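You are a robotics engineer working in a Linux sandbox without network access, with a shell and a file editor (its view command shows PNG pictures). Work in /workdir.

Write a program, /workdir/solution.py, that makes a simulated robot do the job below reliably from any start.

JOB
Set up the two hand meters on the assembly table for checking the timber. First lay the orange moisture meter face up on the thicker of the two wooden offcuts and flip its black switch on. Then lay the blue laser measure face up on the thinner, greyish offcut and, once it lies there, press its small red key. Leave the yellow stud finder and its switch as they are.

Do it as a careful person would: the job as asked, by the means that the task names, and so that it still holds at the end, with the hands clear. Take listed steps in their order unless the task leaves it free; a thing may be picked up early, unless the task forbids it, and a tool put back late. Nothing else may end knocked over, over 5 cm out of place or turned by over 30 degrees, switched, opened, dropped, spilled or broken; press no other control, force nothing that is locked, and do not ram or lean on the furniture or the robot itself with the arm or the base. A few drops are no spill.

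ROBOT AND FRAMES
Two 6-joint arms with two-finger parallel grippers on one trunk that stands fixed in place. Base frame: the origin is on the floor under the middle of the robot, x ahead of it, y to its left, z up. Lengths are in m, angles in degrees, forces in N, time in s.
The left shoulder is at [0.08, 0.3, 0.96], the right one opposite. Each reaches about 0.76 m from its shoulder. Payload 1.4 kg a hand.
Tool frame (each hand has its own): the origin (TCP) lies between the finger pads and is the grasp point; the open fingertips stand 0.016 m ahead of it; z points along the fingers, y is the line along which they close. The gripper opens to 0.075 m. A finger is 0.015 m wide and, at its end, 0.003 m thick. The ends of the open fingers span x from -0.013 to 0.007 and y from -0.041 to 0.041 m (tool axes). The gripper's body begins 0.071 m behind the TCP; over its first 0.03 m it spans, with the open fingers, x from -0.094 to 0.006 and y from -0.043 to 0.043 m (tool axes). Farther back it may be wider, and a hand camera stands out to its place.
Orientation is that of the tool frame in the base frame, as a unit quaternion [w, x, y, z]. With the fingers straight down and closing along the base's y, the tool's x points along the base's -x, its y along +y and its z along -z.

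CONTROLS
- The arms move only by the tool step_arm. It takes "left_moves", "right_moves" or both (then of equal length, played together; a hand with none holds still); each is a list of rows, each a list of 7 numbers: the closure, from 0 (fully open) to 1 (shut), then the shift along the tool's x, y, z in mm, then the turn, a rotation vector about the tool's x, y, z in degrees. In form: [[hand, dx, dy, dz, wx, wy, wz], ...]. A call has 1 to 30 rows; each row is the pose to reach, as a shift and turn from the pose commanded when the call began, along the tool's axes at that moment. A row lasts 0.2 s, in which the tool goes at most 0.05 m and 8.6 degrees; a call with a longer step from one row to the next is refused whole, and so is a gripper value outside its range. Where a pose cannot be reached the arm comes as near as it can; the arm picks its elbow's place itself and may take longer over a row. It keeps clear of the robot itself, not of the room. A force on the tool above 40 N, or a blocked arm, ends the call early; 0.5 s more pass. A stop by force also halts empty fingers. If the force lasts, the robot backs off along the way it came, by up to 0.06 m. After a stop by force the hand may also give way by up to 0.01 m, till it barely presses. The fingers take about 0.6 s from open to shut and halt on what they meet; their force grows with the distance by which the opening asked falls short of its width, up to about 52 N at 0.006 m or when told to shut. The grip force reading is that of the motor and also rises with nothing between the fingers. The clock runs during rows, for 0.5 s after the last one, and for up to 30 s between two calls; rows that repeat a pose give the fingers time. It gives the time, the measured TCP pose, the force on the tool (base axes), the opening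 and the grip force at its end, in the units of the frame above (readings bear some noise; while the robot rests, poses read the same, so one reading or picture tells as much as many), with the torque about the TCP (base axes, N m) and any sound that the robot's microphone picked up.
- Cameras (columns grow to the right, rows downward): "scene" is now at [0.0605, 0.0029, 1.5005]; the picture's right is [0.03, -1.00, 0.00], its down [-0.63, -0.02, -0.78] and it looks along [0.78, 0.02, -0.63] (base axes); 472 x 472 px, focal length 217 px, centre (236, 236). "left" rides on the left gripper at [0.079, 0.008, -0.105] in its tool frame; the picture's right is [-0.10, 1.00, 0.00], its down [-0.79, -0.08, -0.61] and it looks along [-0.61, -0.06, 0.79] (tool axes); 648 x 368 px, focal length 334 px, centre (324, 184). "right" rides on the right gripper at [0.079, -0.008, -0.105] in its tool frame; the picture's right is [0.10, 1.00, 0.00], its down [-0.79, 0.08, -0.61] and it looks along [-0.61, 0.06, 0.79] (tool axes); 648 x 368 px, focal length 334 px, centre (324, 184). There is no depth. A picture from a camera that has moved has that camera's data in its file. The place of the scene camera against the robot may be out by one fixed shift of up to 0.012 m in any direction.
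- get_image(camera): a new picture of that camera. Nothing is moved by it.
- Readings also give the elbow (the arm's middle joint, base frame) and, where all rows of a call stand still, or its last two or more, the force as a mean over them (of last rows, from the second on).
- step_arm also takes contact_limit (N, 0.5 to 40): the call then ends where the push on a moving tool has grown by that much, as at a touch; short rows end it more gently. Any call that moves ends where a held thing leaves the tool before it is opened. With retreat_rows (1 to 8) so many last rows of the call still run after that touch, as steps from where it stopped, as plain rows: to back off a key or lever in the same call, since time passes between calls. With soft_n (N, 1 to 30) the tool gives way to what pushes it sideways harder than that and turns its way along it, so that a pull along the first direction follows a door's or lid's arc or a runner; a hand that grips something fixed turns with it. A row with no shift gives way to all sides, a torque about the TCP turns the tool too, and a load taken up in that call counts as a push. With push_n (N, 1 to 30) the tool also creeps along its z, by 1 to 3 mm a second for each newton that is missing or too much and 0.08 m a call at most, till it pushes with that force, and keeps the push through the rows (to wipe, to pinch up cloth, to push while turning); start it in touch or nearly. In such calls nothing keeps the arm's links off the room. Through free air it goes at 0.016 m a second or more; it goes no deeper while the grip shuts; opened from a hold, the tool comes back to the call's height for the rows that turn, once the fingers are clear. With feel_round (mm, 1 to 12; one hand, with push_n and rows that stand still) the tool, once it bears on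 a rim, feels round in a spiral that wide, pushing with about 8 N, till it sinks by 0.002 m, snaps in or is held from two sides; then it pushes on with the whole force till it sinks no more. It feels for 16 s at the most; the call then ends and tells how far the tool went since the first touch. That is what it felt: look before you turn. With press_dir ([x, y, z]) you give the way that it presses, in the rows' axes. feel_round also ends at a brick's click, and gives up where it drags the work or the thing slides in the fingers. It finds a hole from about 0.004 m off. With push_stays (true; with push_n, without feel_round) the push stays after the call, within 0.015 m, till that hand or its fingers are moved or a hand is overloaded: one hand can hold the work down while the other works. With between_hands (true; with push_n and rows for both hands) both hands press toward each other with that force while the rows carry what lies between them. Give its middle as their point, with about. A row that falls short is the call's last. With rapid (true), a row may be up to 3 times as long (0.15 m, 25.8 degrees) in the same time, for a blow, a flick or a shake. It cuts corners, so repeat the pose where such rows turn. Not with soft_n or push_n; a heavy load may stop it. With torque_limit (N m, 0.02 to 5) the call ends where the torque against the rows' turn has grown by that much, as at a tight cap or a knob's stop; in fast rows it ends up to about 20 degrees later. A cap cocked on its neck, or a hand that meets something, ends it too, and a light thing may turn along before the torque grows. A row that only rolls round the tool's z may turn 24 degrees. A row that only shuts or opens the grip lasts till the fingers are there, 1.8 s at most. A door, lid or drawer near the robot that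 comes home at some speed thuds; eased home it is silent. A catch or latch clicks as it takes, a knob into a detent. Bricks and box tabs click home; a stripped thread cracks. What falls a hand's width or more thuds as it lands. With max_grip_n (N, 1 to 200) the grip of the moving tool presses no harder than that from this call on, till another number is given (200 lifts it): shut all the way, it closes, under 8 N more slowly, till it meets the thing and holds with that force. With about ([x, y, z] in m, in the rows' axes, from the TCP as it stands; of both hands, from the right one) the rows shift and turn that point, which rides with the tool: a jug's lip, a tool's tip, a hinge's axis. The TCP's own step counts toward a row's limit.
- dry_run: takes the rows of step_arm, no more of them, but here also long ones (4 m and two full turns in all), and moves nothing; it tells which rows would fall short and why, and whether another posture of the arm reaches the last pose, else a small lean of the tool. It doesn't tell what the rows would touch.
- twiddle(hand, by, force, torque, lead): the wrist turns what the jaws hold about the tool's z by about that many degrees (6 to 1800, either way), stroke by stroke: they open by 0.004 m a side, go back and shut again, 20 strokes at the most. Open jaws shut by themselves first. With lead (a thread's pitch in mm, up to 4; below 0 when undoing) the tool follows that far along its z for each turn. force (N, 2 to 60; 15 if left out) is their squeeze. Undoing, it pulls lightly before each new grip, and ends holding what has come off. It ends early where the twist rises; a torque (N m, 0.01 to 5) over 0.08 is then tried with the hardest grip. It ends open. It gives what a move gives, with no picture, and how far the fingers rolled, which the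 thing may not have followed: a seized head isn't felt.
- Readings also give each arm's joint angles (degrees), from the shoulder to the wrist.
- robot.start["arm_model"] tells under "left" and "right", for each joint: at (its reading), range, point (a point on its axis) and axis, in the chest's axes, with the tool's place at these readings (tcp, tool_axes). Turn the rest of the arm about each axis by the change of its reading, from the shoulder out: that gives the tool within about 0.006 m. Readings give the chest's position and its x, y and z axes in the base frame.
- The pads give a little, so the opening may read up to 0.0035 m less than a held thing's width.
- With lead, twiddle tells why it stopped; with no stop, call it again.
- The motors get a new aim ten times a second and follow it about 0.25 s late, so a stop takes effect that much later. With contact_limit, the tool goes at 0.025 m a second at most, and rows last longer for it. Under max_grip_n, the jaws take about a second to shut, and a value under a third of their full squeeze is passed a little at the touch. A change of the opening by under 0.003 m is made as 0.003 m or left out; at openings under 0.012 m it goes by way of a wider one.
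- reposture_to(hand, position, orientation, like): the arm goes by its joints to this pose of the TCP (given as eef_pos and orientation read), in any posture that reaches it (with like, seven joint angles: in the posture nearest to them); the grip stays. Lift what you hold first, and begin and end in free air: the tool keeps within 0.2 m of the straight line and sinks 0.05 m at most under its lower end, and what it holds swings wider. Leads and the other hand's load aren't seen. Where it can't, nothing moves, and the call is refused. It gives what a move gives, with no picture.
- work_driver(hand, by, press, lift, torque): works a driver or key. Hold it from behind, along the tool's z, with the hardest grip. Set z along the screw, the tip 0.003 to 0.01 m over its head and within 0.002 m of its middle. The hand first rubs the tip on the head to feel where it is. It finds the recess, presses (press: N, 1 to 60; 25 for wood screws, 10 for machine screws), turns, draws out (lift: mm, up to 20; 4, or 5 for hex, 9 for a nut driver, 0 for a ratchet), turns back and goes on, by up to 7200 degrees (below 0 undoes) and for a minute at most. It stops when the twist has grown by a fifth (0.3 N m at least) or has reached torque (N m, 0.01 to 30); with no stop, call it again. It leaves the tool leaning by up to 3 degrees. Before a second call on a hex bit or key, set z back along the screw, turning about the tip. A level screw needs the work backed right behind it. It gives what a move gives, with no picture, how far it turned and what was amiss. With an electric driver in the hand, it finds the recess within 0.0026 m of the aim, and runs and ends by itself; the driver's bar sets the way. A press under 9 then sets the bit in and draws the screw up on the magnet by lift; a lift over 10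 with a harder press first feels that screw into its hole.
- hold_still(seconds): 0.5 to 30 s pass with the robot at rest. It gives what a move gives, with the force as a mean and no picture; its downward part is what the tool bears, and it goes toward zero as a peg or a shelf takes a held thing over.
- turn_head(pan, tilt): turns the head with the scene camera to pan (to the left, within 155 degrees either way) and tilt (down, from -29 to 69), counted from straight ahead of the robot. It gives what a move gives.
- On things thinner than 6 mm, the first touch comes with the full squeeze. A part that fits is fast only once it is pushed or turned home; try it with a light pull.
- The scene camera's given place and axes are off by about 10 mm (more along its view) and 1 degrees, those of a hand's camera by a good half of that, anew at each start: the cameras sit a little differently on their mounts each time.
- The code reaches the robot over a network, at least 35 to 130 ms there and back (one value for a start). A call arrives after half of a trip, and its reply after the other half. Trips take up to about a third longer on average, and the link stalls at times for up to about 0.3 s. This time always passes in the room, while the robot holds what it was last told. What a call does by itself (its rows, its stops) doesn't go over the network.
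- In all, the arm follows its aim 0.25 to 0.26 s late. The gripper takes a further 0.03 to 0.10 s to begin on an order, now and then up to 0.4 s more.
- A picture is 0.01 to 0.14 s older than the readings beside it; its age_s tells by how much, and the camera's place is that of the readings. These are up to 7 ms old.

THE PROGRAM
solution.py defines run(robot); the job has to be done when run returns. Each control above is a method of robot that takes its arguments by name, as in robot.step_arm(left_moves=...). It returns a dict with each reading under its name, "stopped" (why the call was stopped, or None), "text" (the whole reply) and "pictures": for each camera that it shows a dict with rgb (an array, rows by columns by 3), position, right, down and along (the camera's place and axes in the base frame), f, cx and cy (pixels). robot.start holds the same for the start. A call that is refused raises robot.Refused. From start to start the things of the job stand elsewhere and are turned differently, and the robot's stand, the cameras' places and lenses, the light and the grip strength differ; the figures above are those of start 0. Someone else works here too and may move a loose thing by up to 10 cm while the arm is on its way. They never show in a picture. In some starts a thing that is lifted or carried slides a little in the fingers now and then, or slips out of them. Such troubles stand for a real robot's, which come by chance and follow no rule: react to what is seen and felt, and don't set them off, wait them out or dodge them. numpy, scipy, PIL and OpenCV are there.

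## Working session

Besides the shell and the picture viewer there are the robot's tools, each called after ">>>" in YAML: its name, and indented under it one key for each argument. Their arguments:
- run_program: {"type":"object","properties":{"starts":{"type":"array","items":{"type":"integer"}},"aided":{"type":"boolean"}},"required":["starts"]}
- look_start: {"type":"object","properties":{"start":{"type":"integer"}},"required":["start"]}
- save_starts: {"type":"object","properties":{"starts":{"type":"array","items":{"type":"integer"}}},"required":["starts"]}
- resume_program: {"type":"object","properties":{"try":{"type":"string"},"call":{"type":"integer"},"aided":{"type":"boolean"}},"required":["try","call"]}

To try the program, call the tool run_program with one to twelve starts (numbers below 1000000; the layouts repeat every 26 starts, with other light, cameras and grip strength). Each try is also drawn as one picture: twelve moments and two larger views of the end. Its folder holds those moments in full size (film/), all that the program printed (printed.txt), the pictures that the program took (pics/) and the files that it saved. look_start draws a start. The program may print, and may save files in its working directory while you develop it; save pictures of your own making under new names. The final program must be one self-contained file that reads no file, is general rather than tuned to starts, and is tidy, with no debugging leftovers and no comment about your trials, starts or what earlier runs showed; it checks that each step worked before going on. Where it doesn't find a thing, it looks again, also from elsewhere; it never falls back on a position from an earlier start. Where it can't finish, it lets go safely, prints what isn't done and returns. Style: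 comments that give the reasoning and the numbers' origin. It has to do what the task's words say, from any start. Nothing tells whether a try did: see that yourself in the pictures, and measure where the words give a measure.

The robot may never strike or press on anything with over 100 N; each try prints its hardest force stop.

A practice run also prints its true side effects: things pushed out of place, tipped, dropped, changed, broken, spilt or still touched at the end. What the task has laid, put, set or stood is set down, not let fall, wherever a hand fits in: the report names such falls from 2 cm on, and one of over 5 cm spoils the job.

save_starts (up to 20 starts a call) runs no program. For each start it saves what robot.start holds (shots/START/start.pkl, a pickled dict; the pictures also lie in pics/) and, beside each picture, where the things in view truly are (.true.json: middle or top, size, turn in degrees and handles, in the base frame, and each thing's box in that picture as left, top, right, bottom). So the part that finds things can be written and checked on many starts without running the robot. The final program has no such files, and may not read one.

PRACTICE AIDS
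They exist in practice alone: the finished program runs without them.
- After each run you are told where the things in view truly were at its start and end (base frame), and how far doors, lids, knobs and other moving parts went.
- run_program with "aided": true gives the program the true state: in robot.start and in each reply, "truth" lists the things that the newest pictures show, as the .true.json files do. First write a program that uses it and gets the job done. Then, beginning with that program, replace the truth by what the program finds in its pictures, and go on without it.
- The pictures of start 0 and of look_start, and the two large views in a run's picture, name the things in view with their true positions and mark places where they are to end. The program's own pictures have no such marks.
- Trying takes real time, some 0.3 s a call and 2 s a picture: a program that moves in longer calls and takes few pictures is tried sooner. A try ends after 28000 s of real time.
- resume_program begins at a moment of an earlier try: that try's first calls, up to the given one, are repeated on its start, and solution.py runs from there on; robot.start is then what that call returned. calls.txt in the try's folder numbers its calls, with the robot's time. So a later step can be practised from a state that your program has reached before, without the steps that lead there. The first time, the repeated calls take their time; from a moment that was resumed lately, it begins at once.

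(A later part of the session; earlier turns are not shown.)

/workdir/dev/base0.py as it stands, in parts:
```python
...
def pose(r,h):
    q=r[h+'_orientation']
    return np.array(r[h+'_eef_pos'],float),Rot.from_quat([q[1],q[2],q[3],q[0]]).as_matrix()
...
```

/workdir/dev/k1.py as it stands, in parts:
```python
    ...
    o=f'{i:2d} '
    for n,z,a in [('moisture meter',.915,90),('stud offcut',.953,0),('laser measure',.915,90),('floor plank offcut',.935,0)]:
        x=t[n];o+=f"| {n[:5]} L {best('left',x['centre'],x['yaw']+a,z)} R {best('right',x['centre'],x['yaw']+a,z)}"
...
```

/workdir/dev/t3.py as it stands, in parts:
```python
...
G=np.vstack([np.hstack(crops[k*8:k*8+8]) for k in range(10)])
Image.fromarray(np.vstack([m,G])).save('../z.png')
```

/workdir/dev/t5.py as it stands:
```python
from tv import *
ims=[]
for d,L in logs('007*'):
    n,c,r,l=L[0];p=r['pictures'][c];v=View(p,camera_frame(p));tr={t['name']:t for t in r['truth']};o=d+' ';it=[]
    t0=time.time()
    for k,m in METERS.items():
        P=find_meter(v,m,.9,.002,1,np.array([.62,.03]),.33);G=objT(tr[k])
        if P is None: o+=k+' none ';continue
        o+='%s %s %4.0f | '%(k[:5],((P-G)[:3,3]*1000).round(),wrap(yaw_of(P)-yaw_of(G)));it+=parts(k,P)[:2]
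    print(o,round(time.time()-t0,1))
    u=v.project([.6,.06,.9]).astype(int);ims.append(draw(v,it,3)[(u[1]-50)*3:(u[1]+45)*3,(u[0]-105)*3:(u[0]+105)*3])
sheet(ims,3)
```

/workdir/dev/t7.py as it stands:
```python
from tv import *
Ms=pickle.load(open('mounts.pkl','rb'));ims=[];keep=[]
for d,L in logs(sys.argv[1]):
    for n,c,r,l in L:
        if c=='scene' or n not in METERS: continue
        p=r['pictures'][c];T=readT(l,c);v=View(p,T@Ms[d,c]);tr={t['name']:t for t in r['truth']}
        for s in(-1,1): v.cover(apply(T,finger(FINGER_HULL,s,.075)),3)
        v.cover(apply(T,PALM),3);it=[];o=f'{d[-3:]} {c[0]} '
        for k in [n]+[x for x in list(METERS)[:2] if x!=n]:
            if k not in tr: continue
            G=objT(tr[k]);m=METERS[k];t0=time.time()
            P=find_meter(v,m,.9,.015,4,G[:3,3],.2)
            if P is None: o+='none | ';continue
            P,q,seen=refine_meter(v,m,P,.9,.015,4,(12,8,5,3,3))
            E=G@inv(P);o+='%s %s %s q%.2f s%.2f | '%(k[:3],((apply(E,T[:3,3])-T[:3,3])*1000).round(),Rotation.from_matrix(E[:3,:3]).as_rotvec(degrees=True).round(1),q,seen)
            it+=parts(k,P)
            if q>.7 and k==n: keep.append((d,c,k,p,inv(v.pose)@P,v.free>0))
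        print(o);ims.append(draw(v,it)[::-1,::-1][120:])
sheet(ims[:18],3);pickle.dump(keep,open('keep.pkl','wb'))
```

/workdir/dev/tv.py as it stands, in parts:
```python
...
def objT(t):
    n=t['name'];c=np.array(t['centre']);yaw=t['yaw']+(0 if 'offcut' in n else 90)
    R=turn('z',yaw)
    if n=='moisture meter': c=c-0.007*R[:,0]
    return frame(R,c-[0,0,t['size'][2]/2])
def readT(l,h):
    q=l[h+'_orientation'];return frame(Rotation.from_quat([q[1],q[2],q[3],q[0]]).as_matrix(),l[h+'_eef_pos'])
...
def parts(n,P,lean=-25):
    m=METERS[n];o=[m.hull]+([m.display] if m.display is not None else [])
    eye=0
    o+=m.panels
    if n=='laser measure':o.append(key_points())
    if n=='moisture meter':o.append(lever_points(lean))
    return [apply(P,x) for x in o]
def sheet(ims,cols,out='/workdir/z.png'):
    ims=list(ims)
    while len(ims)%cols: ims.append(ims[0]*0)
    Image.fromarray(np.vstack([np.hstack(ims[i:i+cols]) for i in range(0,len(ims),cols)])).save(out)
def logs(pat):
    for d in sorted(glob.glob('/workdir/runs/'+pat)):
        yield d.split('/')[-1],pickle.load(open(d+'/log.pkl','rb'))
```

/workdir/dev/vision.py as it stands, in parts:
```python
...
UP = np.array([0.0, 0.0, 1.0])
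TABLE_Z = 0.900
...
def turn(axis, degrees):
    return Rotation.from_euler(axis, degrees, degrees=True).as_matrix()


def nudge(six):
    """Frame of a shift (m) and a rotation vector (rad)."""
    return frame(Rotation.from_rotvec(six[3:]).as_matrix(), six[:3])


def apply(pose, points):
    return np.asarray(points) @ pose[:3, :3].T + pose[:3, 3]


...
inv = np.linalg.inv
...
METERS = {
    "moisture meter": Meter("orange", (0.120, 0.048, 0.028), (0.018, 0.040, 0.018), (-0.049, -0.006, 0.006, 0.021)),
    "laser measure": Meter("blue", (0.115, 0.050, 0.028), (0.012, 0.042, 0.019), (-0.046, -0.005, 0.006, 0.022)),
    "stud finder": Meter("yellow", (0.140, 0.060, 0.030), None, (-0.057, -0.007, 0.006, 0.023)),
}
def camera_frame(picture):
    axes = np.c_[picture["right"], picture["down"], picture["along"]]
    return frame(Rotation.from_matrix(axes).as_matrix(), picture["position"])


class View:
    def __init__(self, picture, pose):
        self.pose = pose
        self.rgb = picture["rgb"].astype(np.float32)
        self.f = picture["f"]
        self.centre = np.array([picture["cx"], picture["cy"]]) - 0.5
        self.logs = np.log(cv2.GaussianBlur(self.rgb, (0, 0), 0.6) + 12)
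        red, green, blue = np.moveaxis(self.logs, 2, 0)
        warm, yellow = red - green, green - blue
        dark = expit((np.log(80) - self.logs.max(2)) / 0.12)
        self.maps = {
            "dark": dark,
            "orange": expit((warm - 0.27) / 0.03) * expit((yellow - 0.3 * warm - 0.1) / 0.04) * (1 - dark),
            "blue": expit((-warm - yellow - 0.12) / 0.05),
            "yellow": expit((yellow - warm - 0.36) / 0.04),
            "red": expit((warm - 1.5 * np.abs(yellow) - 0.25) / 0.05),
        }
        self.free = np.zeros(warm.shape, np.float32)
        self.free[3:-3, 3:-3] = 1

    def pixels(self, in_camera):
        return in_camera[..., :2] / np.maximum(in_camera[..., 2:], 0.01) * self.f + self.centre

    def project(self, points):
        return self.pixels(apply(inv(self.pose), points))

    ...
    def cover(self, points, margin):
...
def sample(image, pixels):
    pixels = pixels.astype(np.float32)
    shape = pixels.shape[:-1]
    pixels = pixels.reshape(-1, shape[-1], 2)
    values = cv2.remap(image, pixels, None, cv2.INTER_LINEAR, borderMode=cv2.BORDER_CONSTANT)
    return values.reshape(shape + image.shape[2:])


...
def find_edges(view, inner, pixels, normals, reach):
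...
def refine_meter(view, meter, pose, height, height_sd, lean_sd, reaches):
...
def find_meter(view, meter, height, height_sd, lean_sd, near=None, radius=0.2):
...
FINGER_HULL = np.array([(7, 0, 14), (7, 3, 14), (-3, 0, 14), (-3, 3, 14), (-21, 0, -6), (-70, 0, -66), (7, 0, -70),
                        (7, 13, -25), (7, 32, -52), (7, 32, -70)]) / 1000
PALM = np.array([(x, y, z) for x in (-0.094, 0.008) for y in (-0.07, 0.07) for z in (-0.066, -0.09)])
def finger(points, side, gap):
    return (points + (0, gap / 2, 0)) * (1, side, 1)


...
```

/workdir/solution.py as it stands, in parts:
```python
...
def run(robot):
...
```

View /workdir/z.png

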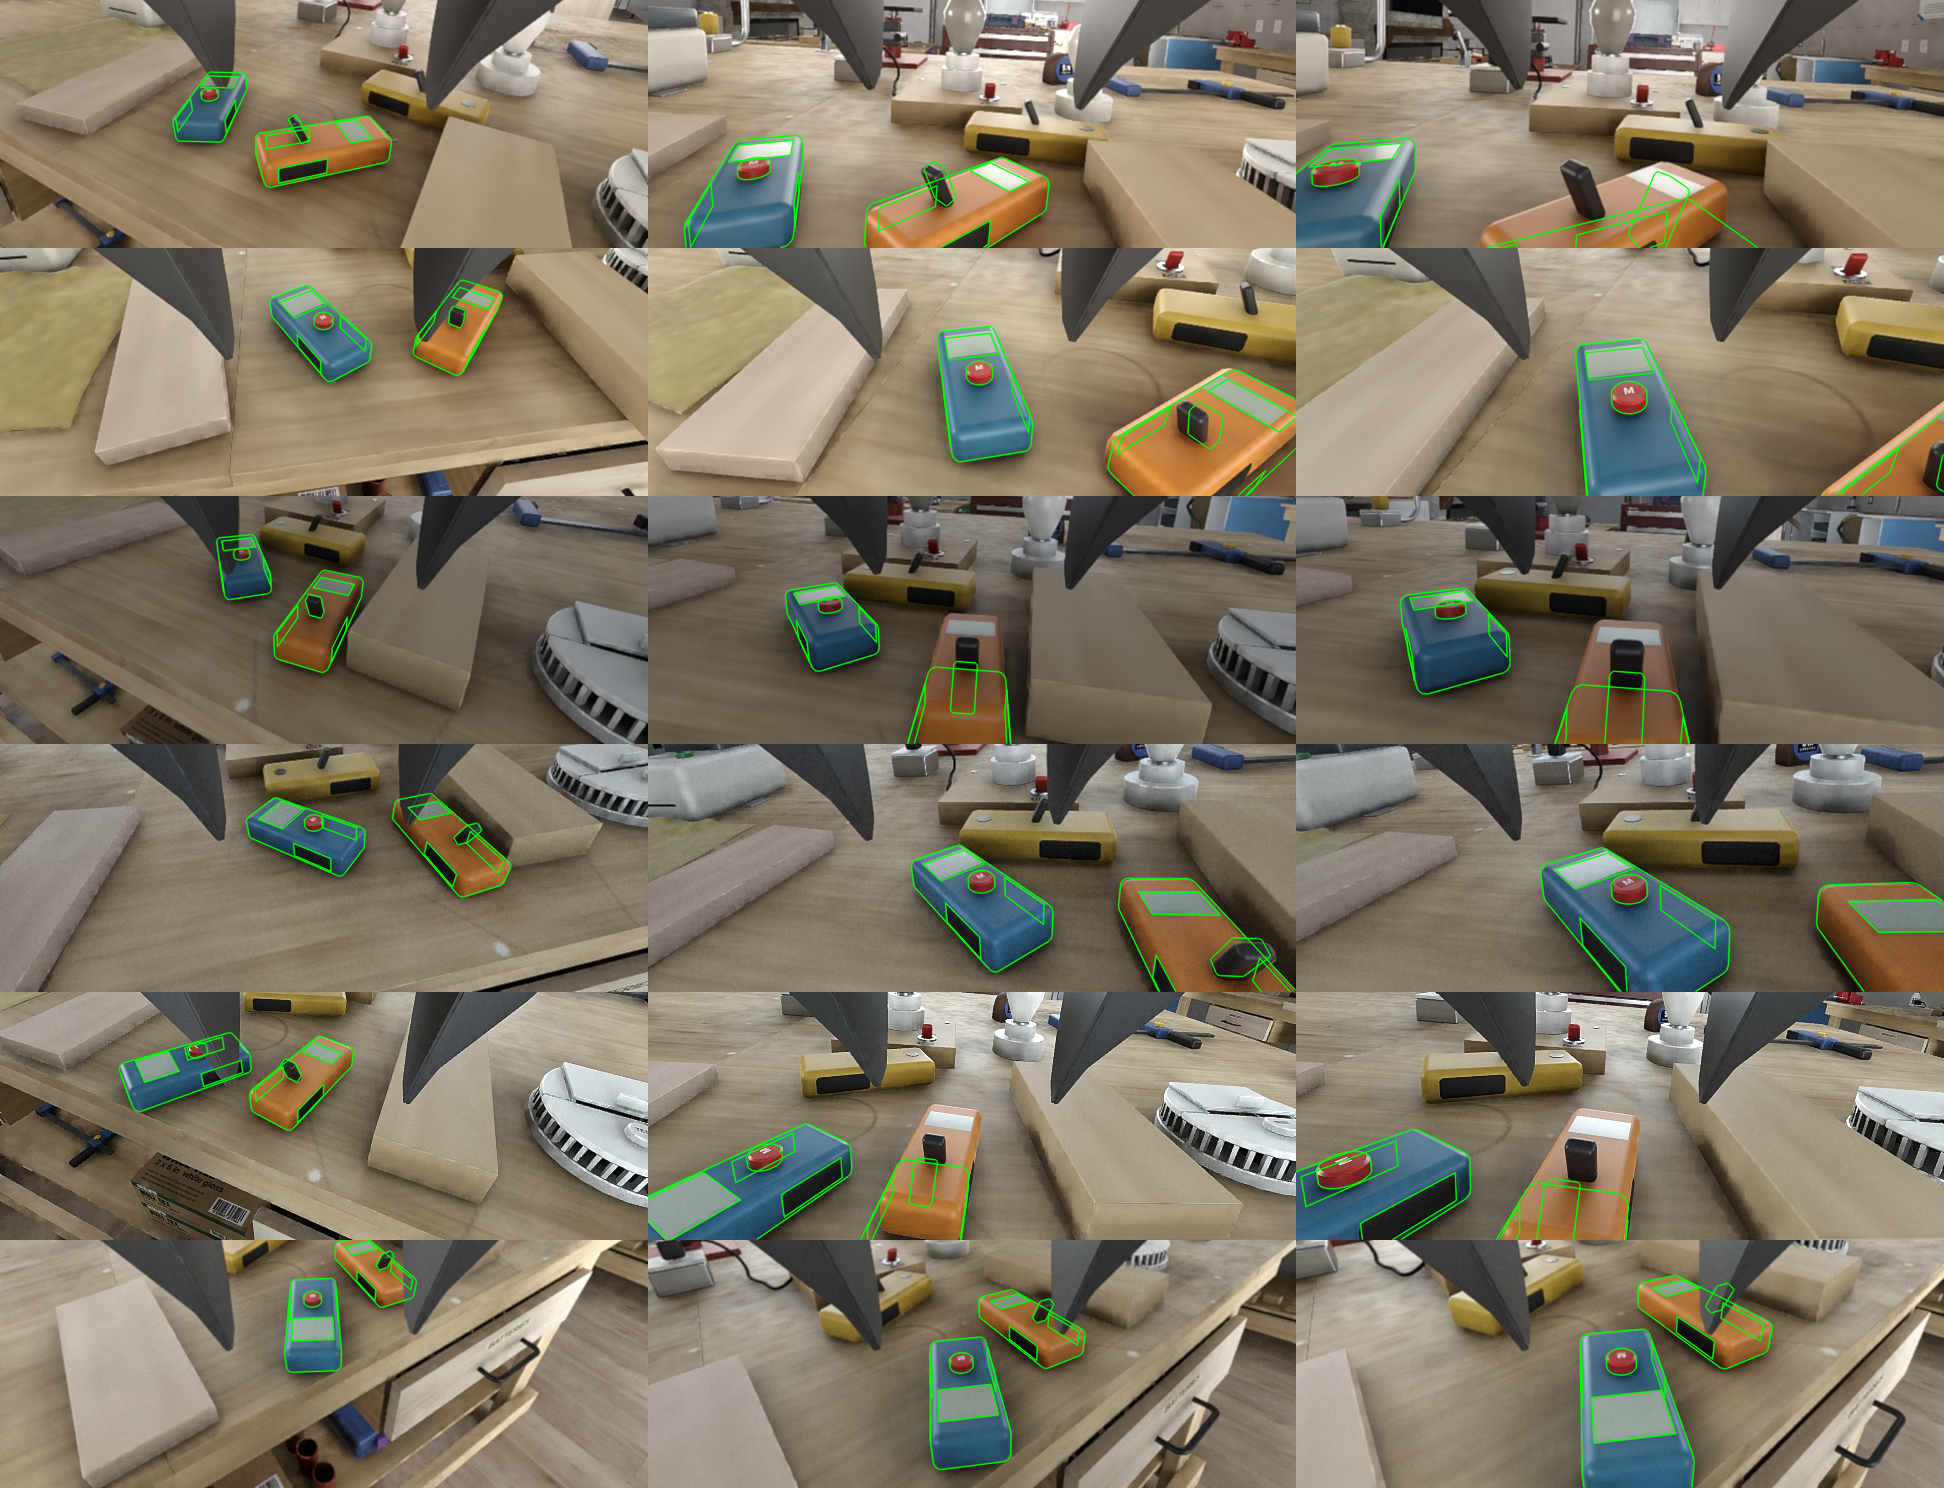

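```bash
cd /workdir/dev && cat > t8.py <<'E'
from tv import *
Ms=pickle.load(open('mounts.pkl','rb'));D=[]
for d,L in logs('007*'):
    for n,c,r,l in L:
        p=r['pictures'][c];tr={t['name']:t for t in r['truth']}
        if 'laser measure' not in tr: continue
        G=objT(tr['laser measure']);m=METERS['laser measure']
        if c=='scene':
            v=View(p,camera_frame(p));P=find_meter(v,m,.9,.001,1,G[:3,3],.2);v.pose[:3,3]+=(G-P)[:3,3]
        else:
            T=readT(l,c);v=View(p,T@Ms[d,c])
            for s in(-1,1): v.cover(apply(T,finger(FINGER_HULL,s,.075)),3)
            v.cover(apply(T,PALM),3)
            P=find_meter(v,m,.9,.015,4,G[:3,3],.2)
            if P is None: continue
            P,q,seen=refine_meter(v,m,P,.9,.015,4,(12,8,5,3,3))
            if q<.55 or seen<.5: continue
            v.pose=G@inv(P)@v.pose
        D.append((d,n,c,p,v.pose,v.free>0,tr))
pickle.dump(D,open('cams.pkl','wb'));print(len(D))
E
python3 t8.py; cat > t9.py <<'E'
from tv import *
D=pickle.load(open('cams.pkl','rb'))
W=700;im=np.full((W,2*W,3),255,np.uint8);tabs={}
def put(x,col,k):
    for a,b in x:
        cv2.circle(im,(int(k*W+W/2+(a-.2)*380),int(W/2-(b-.2)*280)),1,col,-1)
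for d,n,c,p,C,free,tr in D:
    v=View(p,C);v.free=free.astype(np.float32);ch=np.dstack([v.logs[...,0]-v.logs[...,1],v.logs[...,1]-v.logs[...,2]])
    def get(P):
        loc=apply(inv(C),P);u=v.pixels(loc);ok=(loc[:,2]>.03)&(sample(v.free,u)>.99);return sample(ch,u)[ok]
    g=np.array([[x,y,.9] for x in np.arange(.5,.76,.01) for y in np.arange(-.25,.3,.01)]);t=get(g);t0=np.median(t,0);tabs.setdefault((d[-3:],c),[]).append(t0.round(2))
    k=int(c=='scene');put(t[::12]-t0,(170,170,170),k)
    for nm,col in(('moisture meter',(255,100,0)),('laser measure',(0,80,255)),('stud finder',(200,200,0))):
        if nm in tr:
            m=METERS[nm];G=objT(tr[nm]);eye=apply(inv(G),C[:3,3]);s=(m.kinds==0)&(m.normals[:,2]>.99)&(abs(m.points[:,1])>.010)&(abs(m.points[:,1])<.016)&(m.points[:,0]<.008)&(m.points[:,0]>-.045)
            x=get(apply(G,m.points[s][::2]))
            if len(x): put(np.median(x,0)[None]-t0,col,k); put(x-t0,col,k)
    for nm,col,hh in(('stud offcut',(0,0,0),.038),('floor plank offcut',(255,0,255),.02)):
        if nm in tr:
            x=get(apply(objT(tr[nm]),[[x,y,hh] for x in np.linspace(-.08,.08,5) for y in(-.02,0,.02)]))
            if len(x): put(np.median(x,0)[None]-t0,col,k)
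for k in(0,1):
    for a in np.arange(-.6,1.1,.2):
        cv2.putText(im,'%.1f'%a,(int(k*W+W/2+(a-.2)*380)-8,W-5),0,.35,(0,0,0));cv2.line(im,(int(k*W+W/2+(a-.2)*380),W-25),(int(k*W+W/2+(a-.2)*380),W-18),(0,0,0));cv2.putText(im,'%.1f'%a,(k*W+2,int(W/2-(a-.2)*280)+3),0,.35,(0,0,0))
Image.fromarray(im).save('../z.png')
for k in list(tabs)[:15]: print(k,*tabs[k])
E
python3 t9.py
```

```text
111
('101', 'scene') [0.12 0.2 ] [0.12 0.2 ]
('101', 'right') [0.12 0.2 ] [0.12 0.19]
('101', 'left') [0.13 0.23] [0.09 0.16] [0.11 0.21] [0.11 0.2 ] [0.1  0.18]
('102', 'scene') [0.08 0.14] [0.09 0.15]
('102', 'right') [0.08 0.13] [0.1  0.16] [0.09 0.14] [0.09 0.14]
('102', 'left') [0.09 0.17] [0.08 0.16] [0.08 0.17] [0.08 0.16] [0.08 0.15]
('103', 'scene') [0.11 0.18] [0.11 0.18]
('103', 'right') [0.07 0.15] [0.08 0.16] [0.06 0.14]
('103', 'left') [0.08 0.16] [0.1  0.18] [0.09 0.18] [0.1  0.18]
('104', 'scene') [0.12 0.21] [0.12 0.2 ]
('104', 'right') [0.08 0.18] [0.08 0.17]
('104', 'left') [0.1  0.15] [0.11 0.19] [0.11 0.19] [0.12 0.19]
('105', 'scene') [0.11 0.2 ] [0.11 0.2 ]
('105', 'right') [0.08 0.15] [0.09 0.16] [0.09 0.16] [0.08 0.16]
('105', 'left') [0.12 0.21] [0.12 0.21] [0.11 0.2 ] [0.12 0.2 ]
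```

View /workdir/z.png

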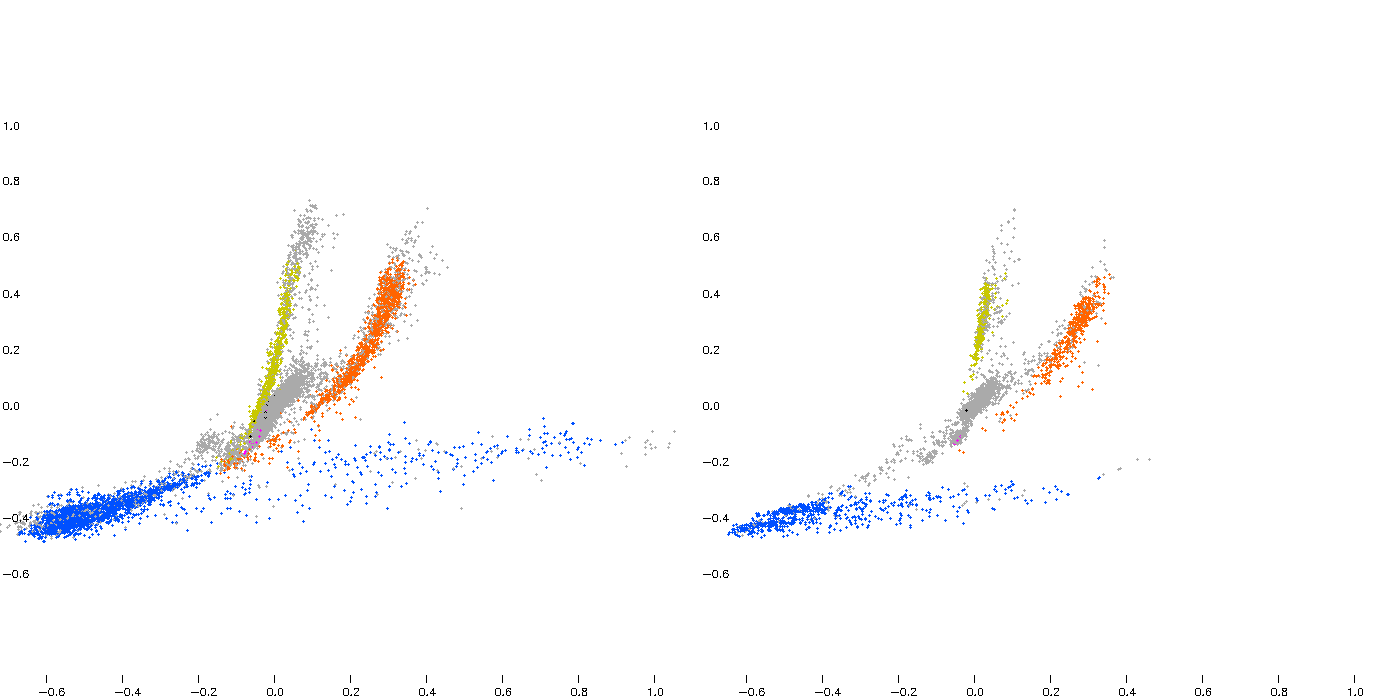

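```bash
cd /workdir/dev && python3 - <<'E'
s=open('vision.py').read()
a=s.index("        red, green, blue = np.moveaxis");b=s.index("    def pixels(self")
s=s[:a]+'''        self.free = np.zeros(self.rgb.shape[:2], np.float32)
        self.free[3:-3, 3:-3] = 1

    def classify(self):
        spots = np.stack(np.meshgrid(np.arange(0.48, 0.8, 0.005), np.arange(-0.4, 0.45, 0.005), TABLE_Z), -1)
        pixels = self.project(spots.reshape(-1, 3))
        seen = sample(self.logs, pixels)[sample(self.free, pixels) > 0.99]
        tint = -np.diff(seen, axis=1)
        woody = (np.abs(tint - (0.10, 0.18)) < (0.11, 0.16)).all(1)
        if woody.sum() > 60:
            self.wood = np.median(seen[woody], axis=0)
        else:
            self.wood = np.median(self.logs) + np.array([0.10, 0.0, -0.18])
        self.tone = self.logs - self.wood.astype(np.float32)
        red, green, blue = np.moveaxis(self.tone, 2, 0)
        warm, yellow = red - green, green - blue
        is_red = expit((warm - 0.12) / 0.03) * expit((0.5 * warm - 0.24 - yellow) / 0.03)
        is_blue = expit((-warm - 0.3 * yellow - 0.27) / 0.02)
        is_orange = expit((warm - 0.4 * np.minimum(yellow, 0.3) - 0.07) / 0.012) * expit((yellow + 0.2 - 0.5 * warm) / 0.03)
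        self.maps = {
            "orange": is_orange,
            "blue": is_blue,
            "yellow": expit((yellow - 1.2 * warm - 0.13) / 0.02) * expit((0.15 - warm) / 0.02),
            "red": is_red,
            "dark": expit((-green - 0.3) / 0.08) * expit(-yellow / 0.03) * (1 - is_blue) * (1 - is_red),
        }

'''+s[b:]
open('vision.py','w').write(s)
for f in('t7.py','t8.py'):
    s=open(f).read().replace("v.cover(apply(T,PALM),3)","v.cover(apply(T,PALM),3);v.classify()").replace("v=View(p,camera_frame(p));","v=View(p,camera_frame(p));v.classify();")
    open(f,'w').write(s)
s=open('t5.py').read().replace("v=View(p,camera_frame(p));","v=View(p,camera_frame(p));v.classify();");open('t5.py','w').write(s)
E
cat > t10.py <<'E'
from tv import *
D=pickle.load(open('cams.pkl','rb'));ims=[]
for d,n,c,p,C,free,tr in [x for x in D if x[1]=='moisture meter'][1:25:3]:
    v=View(p,C);v.free=free.astype(np.float32);v.classify();M=v.maps
    seg=M['orange'][...,None]*[255,128,0]+M['blue'][...,None]*[0,80,255]+M['yellow'][...,None]*[255,255,0]+M['red'][...,None]*[255,0,0]+M['dark'][...,None]*[0,160,0]
    ims.append(np.hstack([p['rgb'][::-1,::-1][130:,100:580],seg.clip(0,255).astype(np.uint8)[::-1,::-1][130:,100:580]]))
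sheet(ims,2)
E
python3 t10.py
```

```text
(no output)
```

View /workdir/z.png

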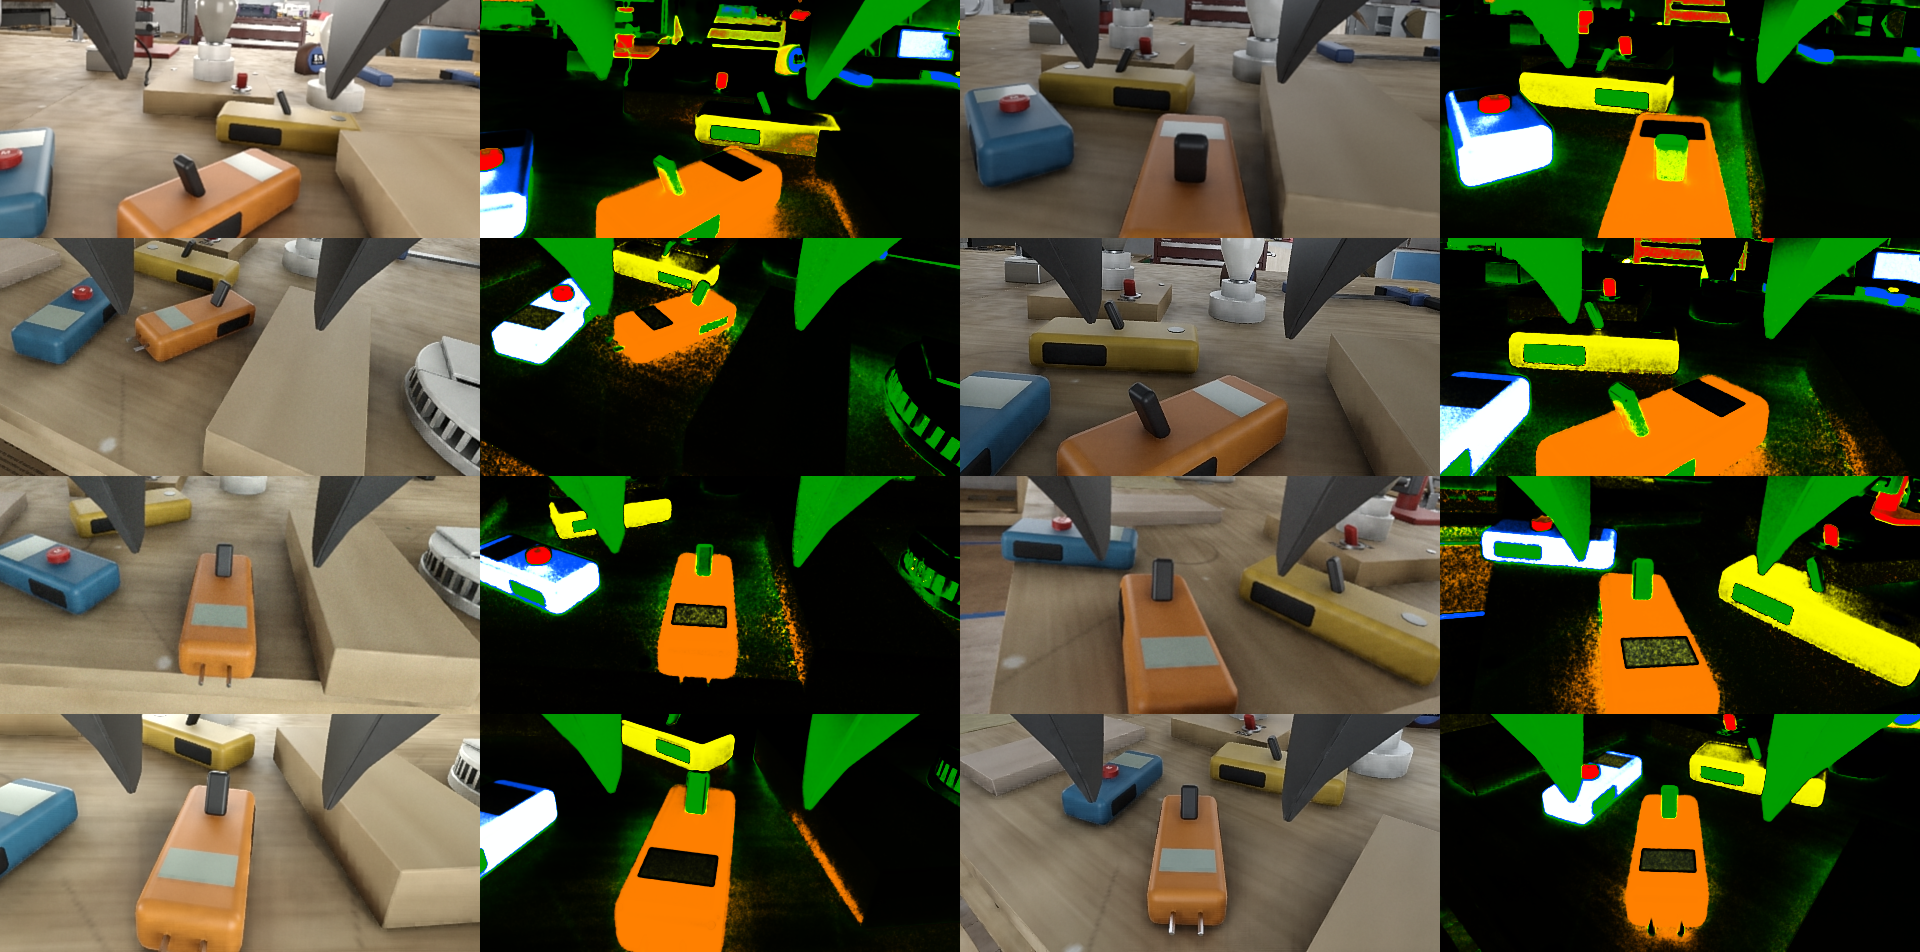

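```bash
cd /workdir/dev && python3 - <<'E'
s=open('vision.py').read()
s=s.replace("""        is_orange = expit((warm - 0.4 * np.minimum(yellow, 0.3) - 0.07) / 0.012) * expit((yellow + 0.2 - 0.5 * warm) / 0.03)
""","""        glow = warm - 0.4 * np.minimum(yellow, 0.3) + 0.25 * np.clip(red, -0.3, 0.12)
        is_orange = expit((glow - 0.085) / 0.012) * expit((yellow + 0.15 - 0.5 * warm) / 0.03)
""").replace("""expit((0.15 - warm) / 0.02),""","""expit((0.15 - warm) / 0.02) * expit(yellow / 0.03),""")
open('vision.py','w').write(s)
E
python3 t7.py '007*' > t7.txt; grep -c . t7.txt; awk '{print}' t7.txt | grep ' r ' | head -20
cat > t11.py <<'E'
from tv import *
from scipy.sparse import lil_matrix
K=pickle.load(open('keep.pkl','rb'))
def rb(size,r,c):
    st=np.linspace(0,np.pi/2,7);o=np.unique(np.round([[np.cos(e)*np.cos(a),np.cos(e)*np.sin(a),np.sin(e)] for e in st for a in st],6),axis=0)
    k=np.array(size)/2-r+r*o
    return np.vstack([k*(i,j,l) for i in(-1,1) for j in(-1,1) for l in(-1,1)])+c
def model(n,t):
    t=t/1000;L,W,H,r,d0,d1,dw,p0,p1,z0,z1=t[:11]
    o=[rb((L,W,H),r,[0,0,H/2]),np.array([[x,y,H+.0003] for x in(d0,d1) for y in(-dw,dw)])]+[np.array([[x,s*(W/2+.0004),z] for x in(p0,p1) for z in(z0,z1)]) for s in(-1,1)]
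    if n=='laser measure':
        kx,kr,kt,kb=t[11:15];a=np.linspace(0,2*np.pi,24,endpoint=False);ring=kr*np.c_[np.cos(a),np.sin(a),0*a]
        o.append(np.vstack([.88*ring+[kx,0,kt],ring+[kx,0,kt-.0012],ring+[kx,0,kb]]))
    else:
        o.append(rb(t[11:14],.002,UP*t[13]/2)@turn('y',t[14]*1000).T+[-.02,0,.028])
    return o
def ol(v,local,pts):
    ins=apply(local,pts);px=v.pixels(ins);a=cv2.convexHull(px.astype(np.float32),returnPoints=False)[:,0];b=np.roll(a,-1)
    Ln=np.linalg.norm(px[b]-px[a],axis=1)+1e-9;run=np.r_[0,np.cumsum(Ln)];n=int(np.clip(run[-1]/5,12,200));s=(np.arange(n)+.5)/n*run[-1];k=np.searchsorted(run,s)-1
    a,b,t=a[k],b[k],(s-run[k])/Ln[k];t=t*ins[a,2]/(t*ins[a,2]+(1-t)*ins[b,2]);w=(px[b]-px[a])/Ln[k,None]
    return a,b,t[:,None],np.c_[w[:,1],-w[:,0]]
for n,th in(('laser measure',[115,50,28,5.5,12,42,19,-46,-5,6,22,-12,9,36,29]),('moisture meter',[120,48,28,5.5,18,40,18,-49,-6,6,21,8,12,24,-25])):
    th=np.array(th,float);V=[]
    for d,c,k,p,loc,free in K:
        if k!=n or np.linalg.norm(loc[:3,3])>.33: continue
        pose=np.eye(4);v=View(p,camera_frame(p));v.free=free.astype(np.float32);v.classify();V.append([v,loc])
    for it in range(4):
        M=model(n,th);D=[]
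        for v,loc in V:
            body,dark,red=v.maps[METERS[n].colour],v.maps['dark'],v.maps['red'];eye=inv(loc)[:3,3];o=[]
            for i,inner in enumerate([body,(1-body)*(1-dark)*(1-red),dark,dark,red if n[0]=='l' else dark]):
                if i in(2,3) and eye[1]*(2*i-5)-.024<.2*np.linalg.norm(eye): continue
                a,b,t,N=ol(v,loc,M[i]);f,g,_=find_edges(v,inner,v.pixels(apply(loc,M[i][a]*(1-t)+M[i][b]*t)),N,4);o.append((i,a[g],b[g],t[g],N[g],f[g]))
            D.append(o)
        def res(x,split=False):
            M=model(n,x[:15]);R=[]
            for j,((v,loc),o) in enumerate(zip(V,D)):
                l=loc@nudge(x[16+6*j:22+6*j]/[1000,1000,1000,100,100,100]);r=[]
                for i,a,b,t,N,f in o:
                    q=apply(l,M[i][a]*(1-t)+M[i][b]*t);r.append(((v.pixels(q)-f)*N).sum(1)+x[15]*(i==0))
                R.append(np.concatenate(r))
            if split: return R
            return np.r_[np.concatenate(R),(x[1]-(50 if n[0]=='l' else 48))*30,x[15]*1.]
        x=np.r_[th,0,np.zeros(6*len(V))];R=res(x,True);S=lil_matrix((len(res(x)),len(x)),dtype=int);S[:,:16]=1;k=0
        for j,r in enumerate(R): S[k:k+len(r),16+6*j:22+6*j]=1;k+=len(r)
        r=least_squares(res,x,jac_sparsity=S,loss='cauchy',f_scale=.5,max_nfev=25,diff_step=None,x_scale='jac');th=r.x[:15]
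        for j in range(len(V)): V[j][1]=V[j][1]@nudge(r.x[16+6*j:22+6*j]/[1000,1000,1000,100,100,100])
        print(n,len(V),r.x[:16].round(1),np.median(abs(r.fun)).round(2))
E
time python3 t11.py
```

```text
71
101 r moi [-9.  8. -2.] [ 1.4 -3.7 -2.2] q0.84 s1.00 | las [-1. -6. 12.] [1.4 0.1 0.2] q0.83 s0.70 | 
101 r moi [-7.  5.  0.] [ 2.3 -3.4 -1.4] q0.73 s0.64 | las [-4.  1.  7.] [ 0.9 -0.8  0.2] q0.49 s0.82 | 
101 r moi [-3. 10.  1.] [ 0.3 -2.8 -3.7] q0.76 s0.46 | las [-5. -5.  7.] [ 1.3 -0.5  2.1] q0.39 s0.61 | 
102 r moi [-3.  2.  2.] [-0.1  0.5 -2.4] q0.91 s1.00 | las [-7.  0.  2.] [-0.2 -0.3 -2.5] q0.81 s0.54 | 
102 r moi [-3.  1. -0.] [ 1.2  0.  -1.9] q0.95 s0.82 | las [-6. -2.  4.] [ 0.8  0.9 -2.2] q0.67 s1.00 | 
102 r moi [-10.   3.   0.] [ 1.  -0.2 -1.6] q0.92 s0.65 | las [-6.  1.  2.] [ 0.6  1.1 -1.6] q0.58 s1.00 | 
103 r moi [-0. -7. -4.] [-0.2  0.6 -2. ] q0.84 s1.00 | las [  4. -11.  -6.] [-0.4  0.8 -0.8] q0.77 s0.58 | 
103 r moi [ 3. -5.  0.] [-1.3  1.3 -1.5] q0.98 s0.89 | las [ 3. -9. -3.] [-0.6  0.3 -1.2] q0.72 s0.69 | 
103 r moi [-3. -1. -2.] [-1.6  0.1 -1.7] q0.97 s0.70 | las [-2. -4. -3.] [-1.3 -0.4 -2. ] q0.88 s0.34 | 
104 r moi [  1. -16.  -5.] [-2.6  2.7  3.9] q0.81 s1.00 | las [  5. -17.  -5.] [-2.7  3.8  4. ] q0.82 s0.70 | 
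104 r moi [  0. -11.  -8.] [-4.5  3.3  2.5] q0.80 s1.00 | las [  1. -12. -10.] [-4.4  3.4  2.1] q0.81 s0.48 | 
104 r moi [ 0. -7. -9.] [-4.6  3.4  2.6] q0.79 s0.90 | las [-14. -10. -12.] [-3.7  1.2 -1. ] q0.87 s0.13 | 
105 r moi [-8.  2. -5.] [ 1.3 -3.8  1.3] q0.86 s1.00 | las [-3. -3.  1.] [ 1.4 -1.4  2. ] q0.84 s0.75 | 
105 r moi [-6. -0. -2.] [ 1.4 -3.   1.7] q0.81 s0.89 | las [-5. -1. -1.] [ 0.9 -1.2  1.6] q0.73 s0.78 | 
105 r moi [-6.  3. -1.] [ 1.1 -3.7  1.3] q0.69 s0.56 | las [-121.   86.  -15.] [  8.1  -1.9 -78.4] q0.54 s0.35 | 
106 r moi [-2. -4.  3.] [-1.2  0.1 -1.1] q0.96 s1.00 | las [-16. -10.   1.] [-1.  -1.4 -1.9] q0.76 s0.28 | 
106 r moi [-1. -2.  0.] [-1.1 -0.1 -0.9] q0.95 s1.00 | las [-1. -8. -3.] [-0.  -0.2 -0.6] q0.92 s0.62 | 
106 r moi [-1.  2. -1.] [-1.1  0.1 -0.8] q0.96 s0.77 | las [ 2. -3. -5.] [0.5 0.5 0.1] q0.89 s0.76 | 
107 r moi [-1. -1.  3.] [-1.  -0.4 -2.6] q0.86 s1.00 | las [ 2. -6. -2.] [ 0.3 -0.  -2.4] q1.00 s0.15 | 
107 r moi [ 0.  0. -1.] [-0.3 -1.2 -2.5] q0.97 s1.00 | las [-4. -1.  1.] [-0.7 -1.3 -2.9] q0.83 s1.00 | 
laser measure 22 [115.5  50.1  28.    6.3  13.2  43.6  19.3 -46.5  -5.    6.6  22.4 -11.9   9.   36.1  29.4  -0. ] 0.18
laser measure 22 [115.8  50.1  28.2   6.8  13.3  43.8  19.2 -46.7  -5.    6.7  22.8 -11.9   9.   36.2  29.6   0.1] 0.16
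laser measure 22 [115.9  50.1  28.3   7.1  13.2  43.8  19.2 -46.7  -5.1   7.   23.1 -11.9   9.   36.3  29.7   0.1] 0.15
laser measure 22 [115.9  50.2  28.4   7.2  13.2  43.7  19.2 -46.7  -5.1   6.9  23.2 -12.    9.   36.4  29.8   0.1] 0.15
moisture meter 22 [119.9  48.   28.    6.   18.5  41.   18.3 -49.1  -5.5   6.   21.8   7.2  13.6  25.8 -27.1   0.1] 0.18
moisture meter 22 [120.1  48.   28.2   6.4  18.7  41.2  18.3 -49.1  -5.4   6.2  22.2   7.   13.6  25.8 -26.5   0.2] 0.17
moisture meter 22 [120.5  48.1  28.3   6.7  18.9  41.4  18.3 -49.   -5.3   6.5  22.5   6.7  13.7  25.9 -25.8   0.2] 0.15
moisture meter 22 [120.6  48.2  28.5   6.9  19.   41.5  18.2 -48.9  -5.2   6.6  22.7   6.7  13.7  25.9 -25.5   0.1] 0.14
real	0m47.020s
user	0m45.989s
sys	0m0.585s
```

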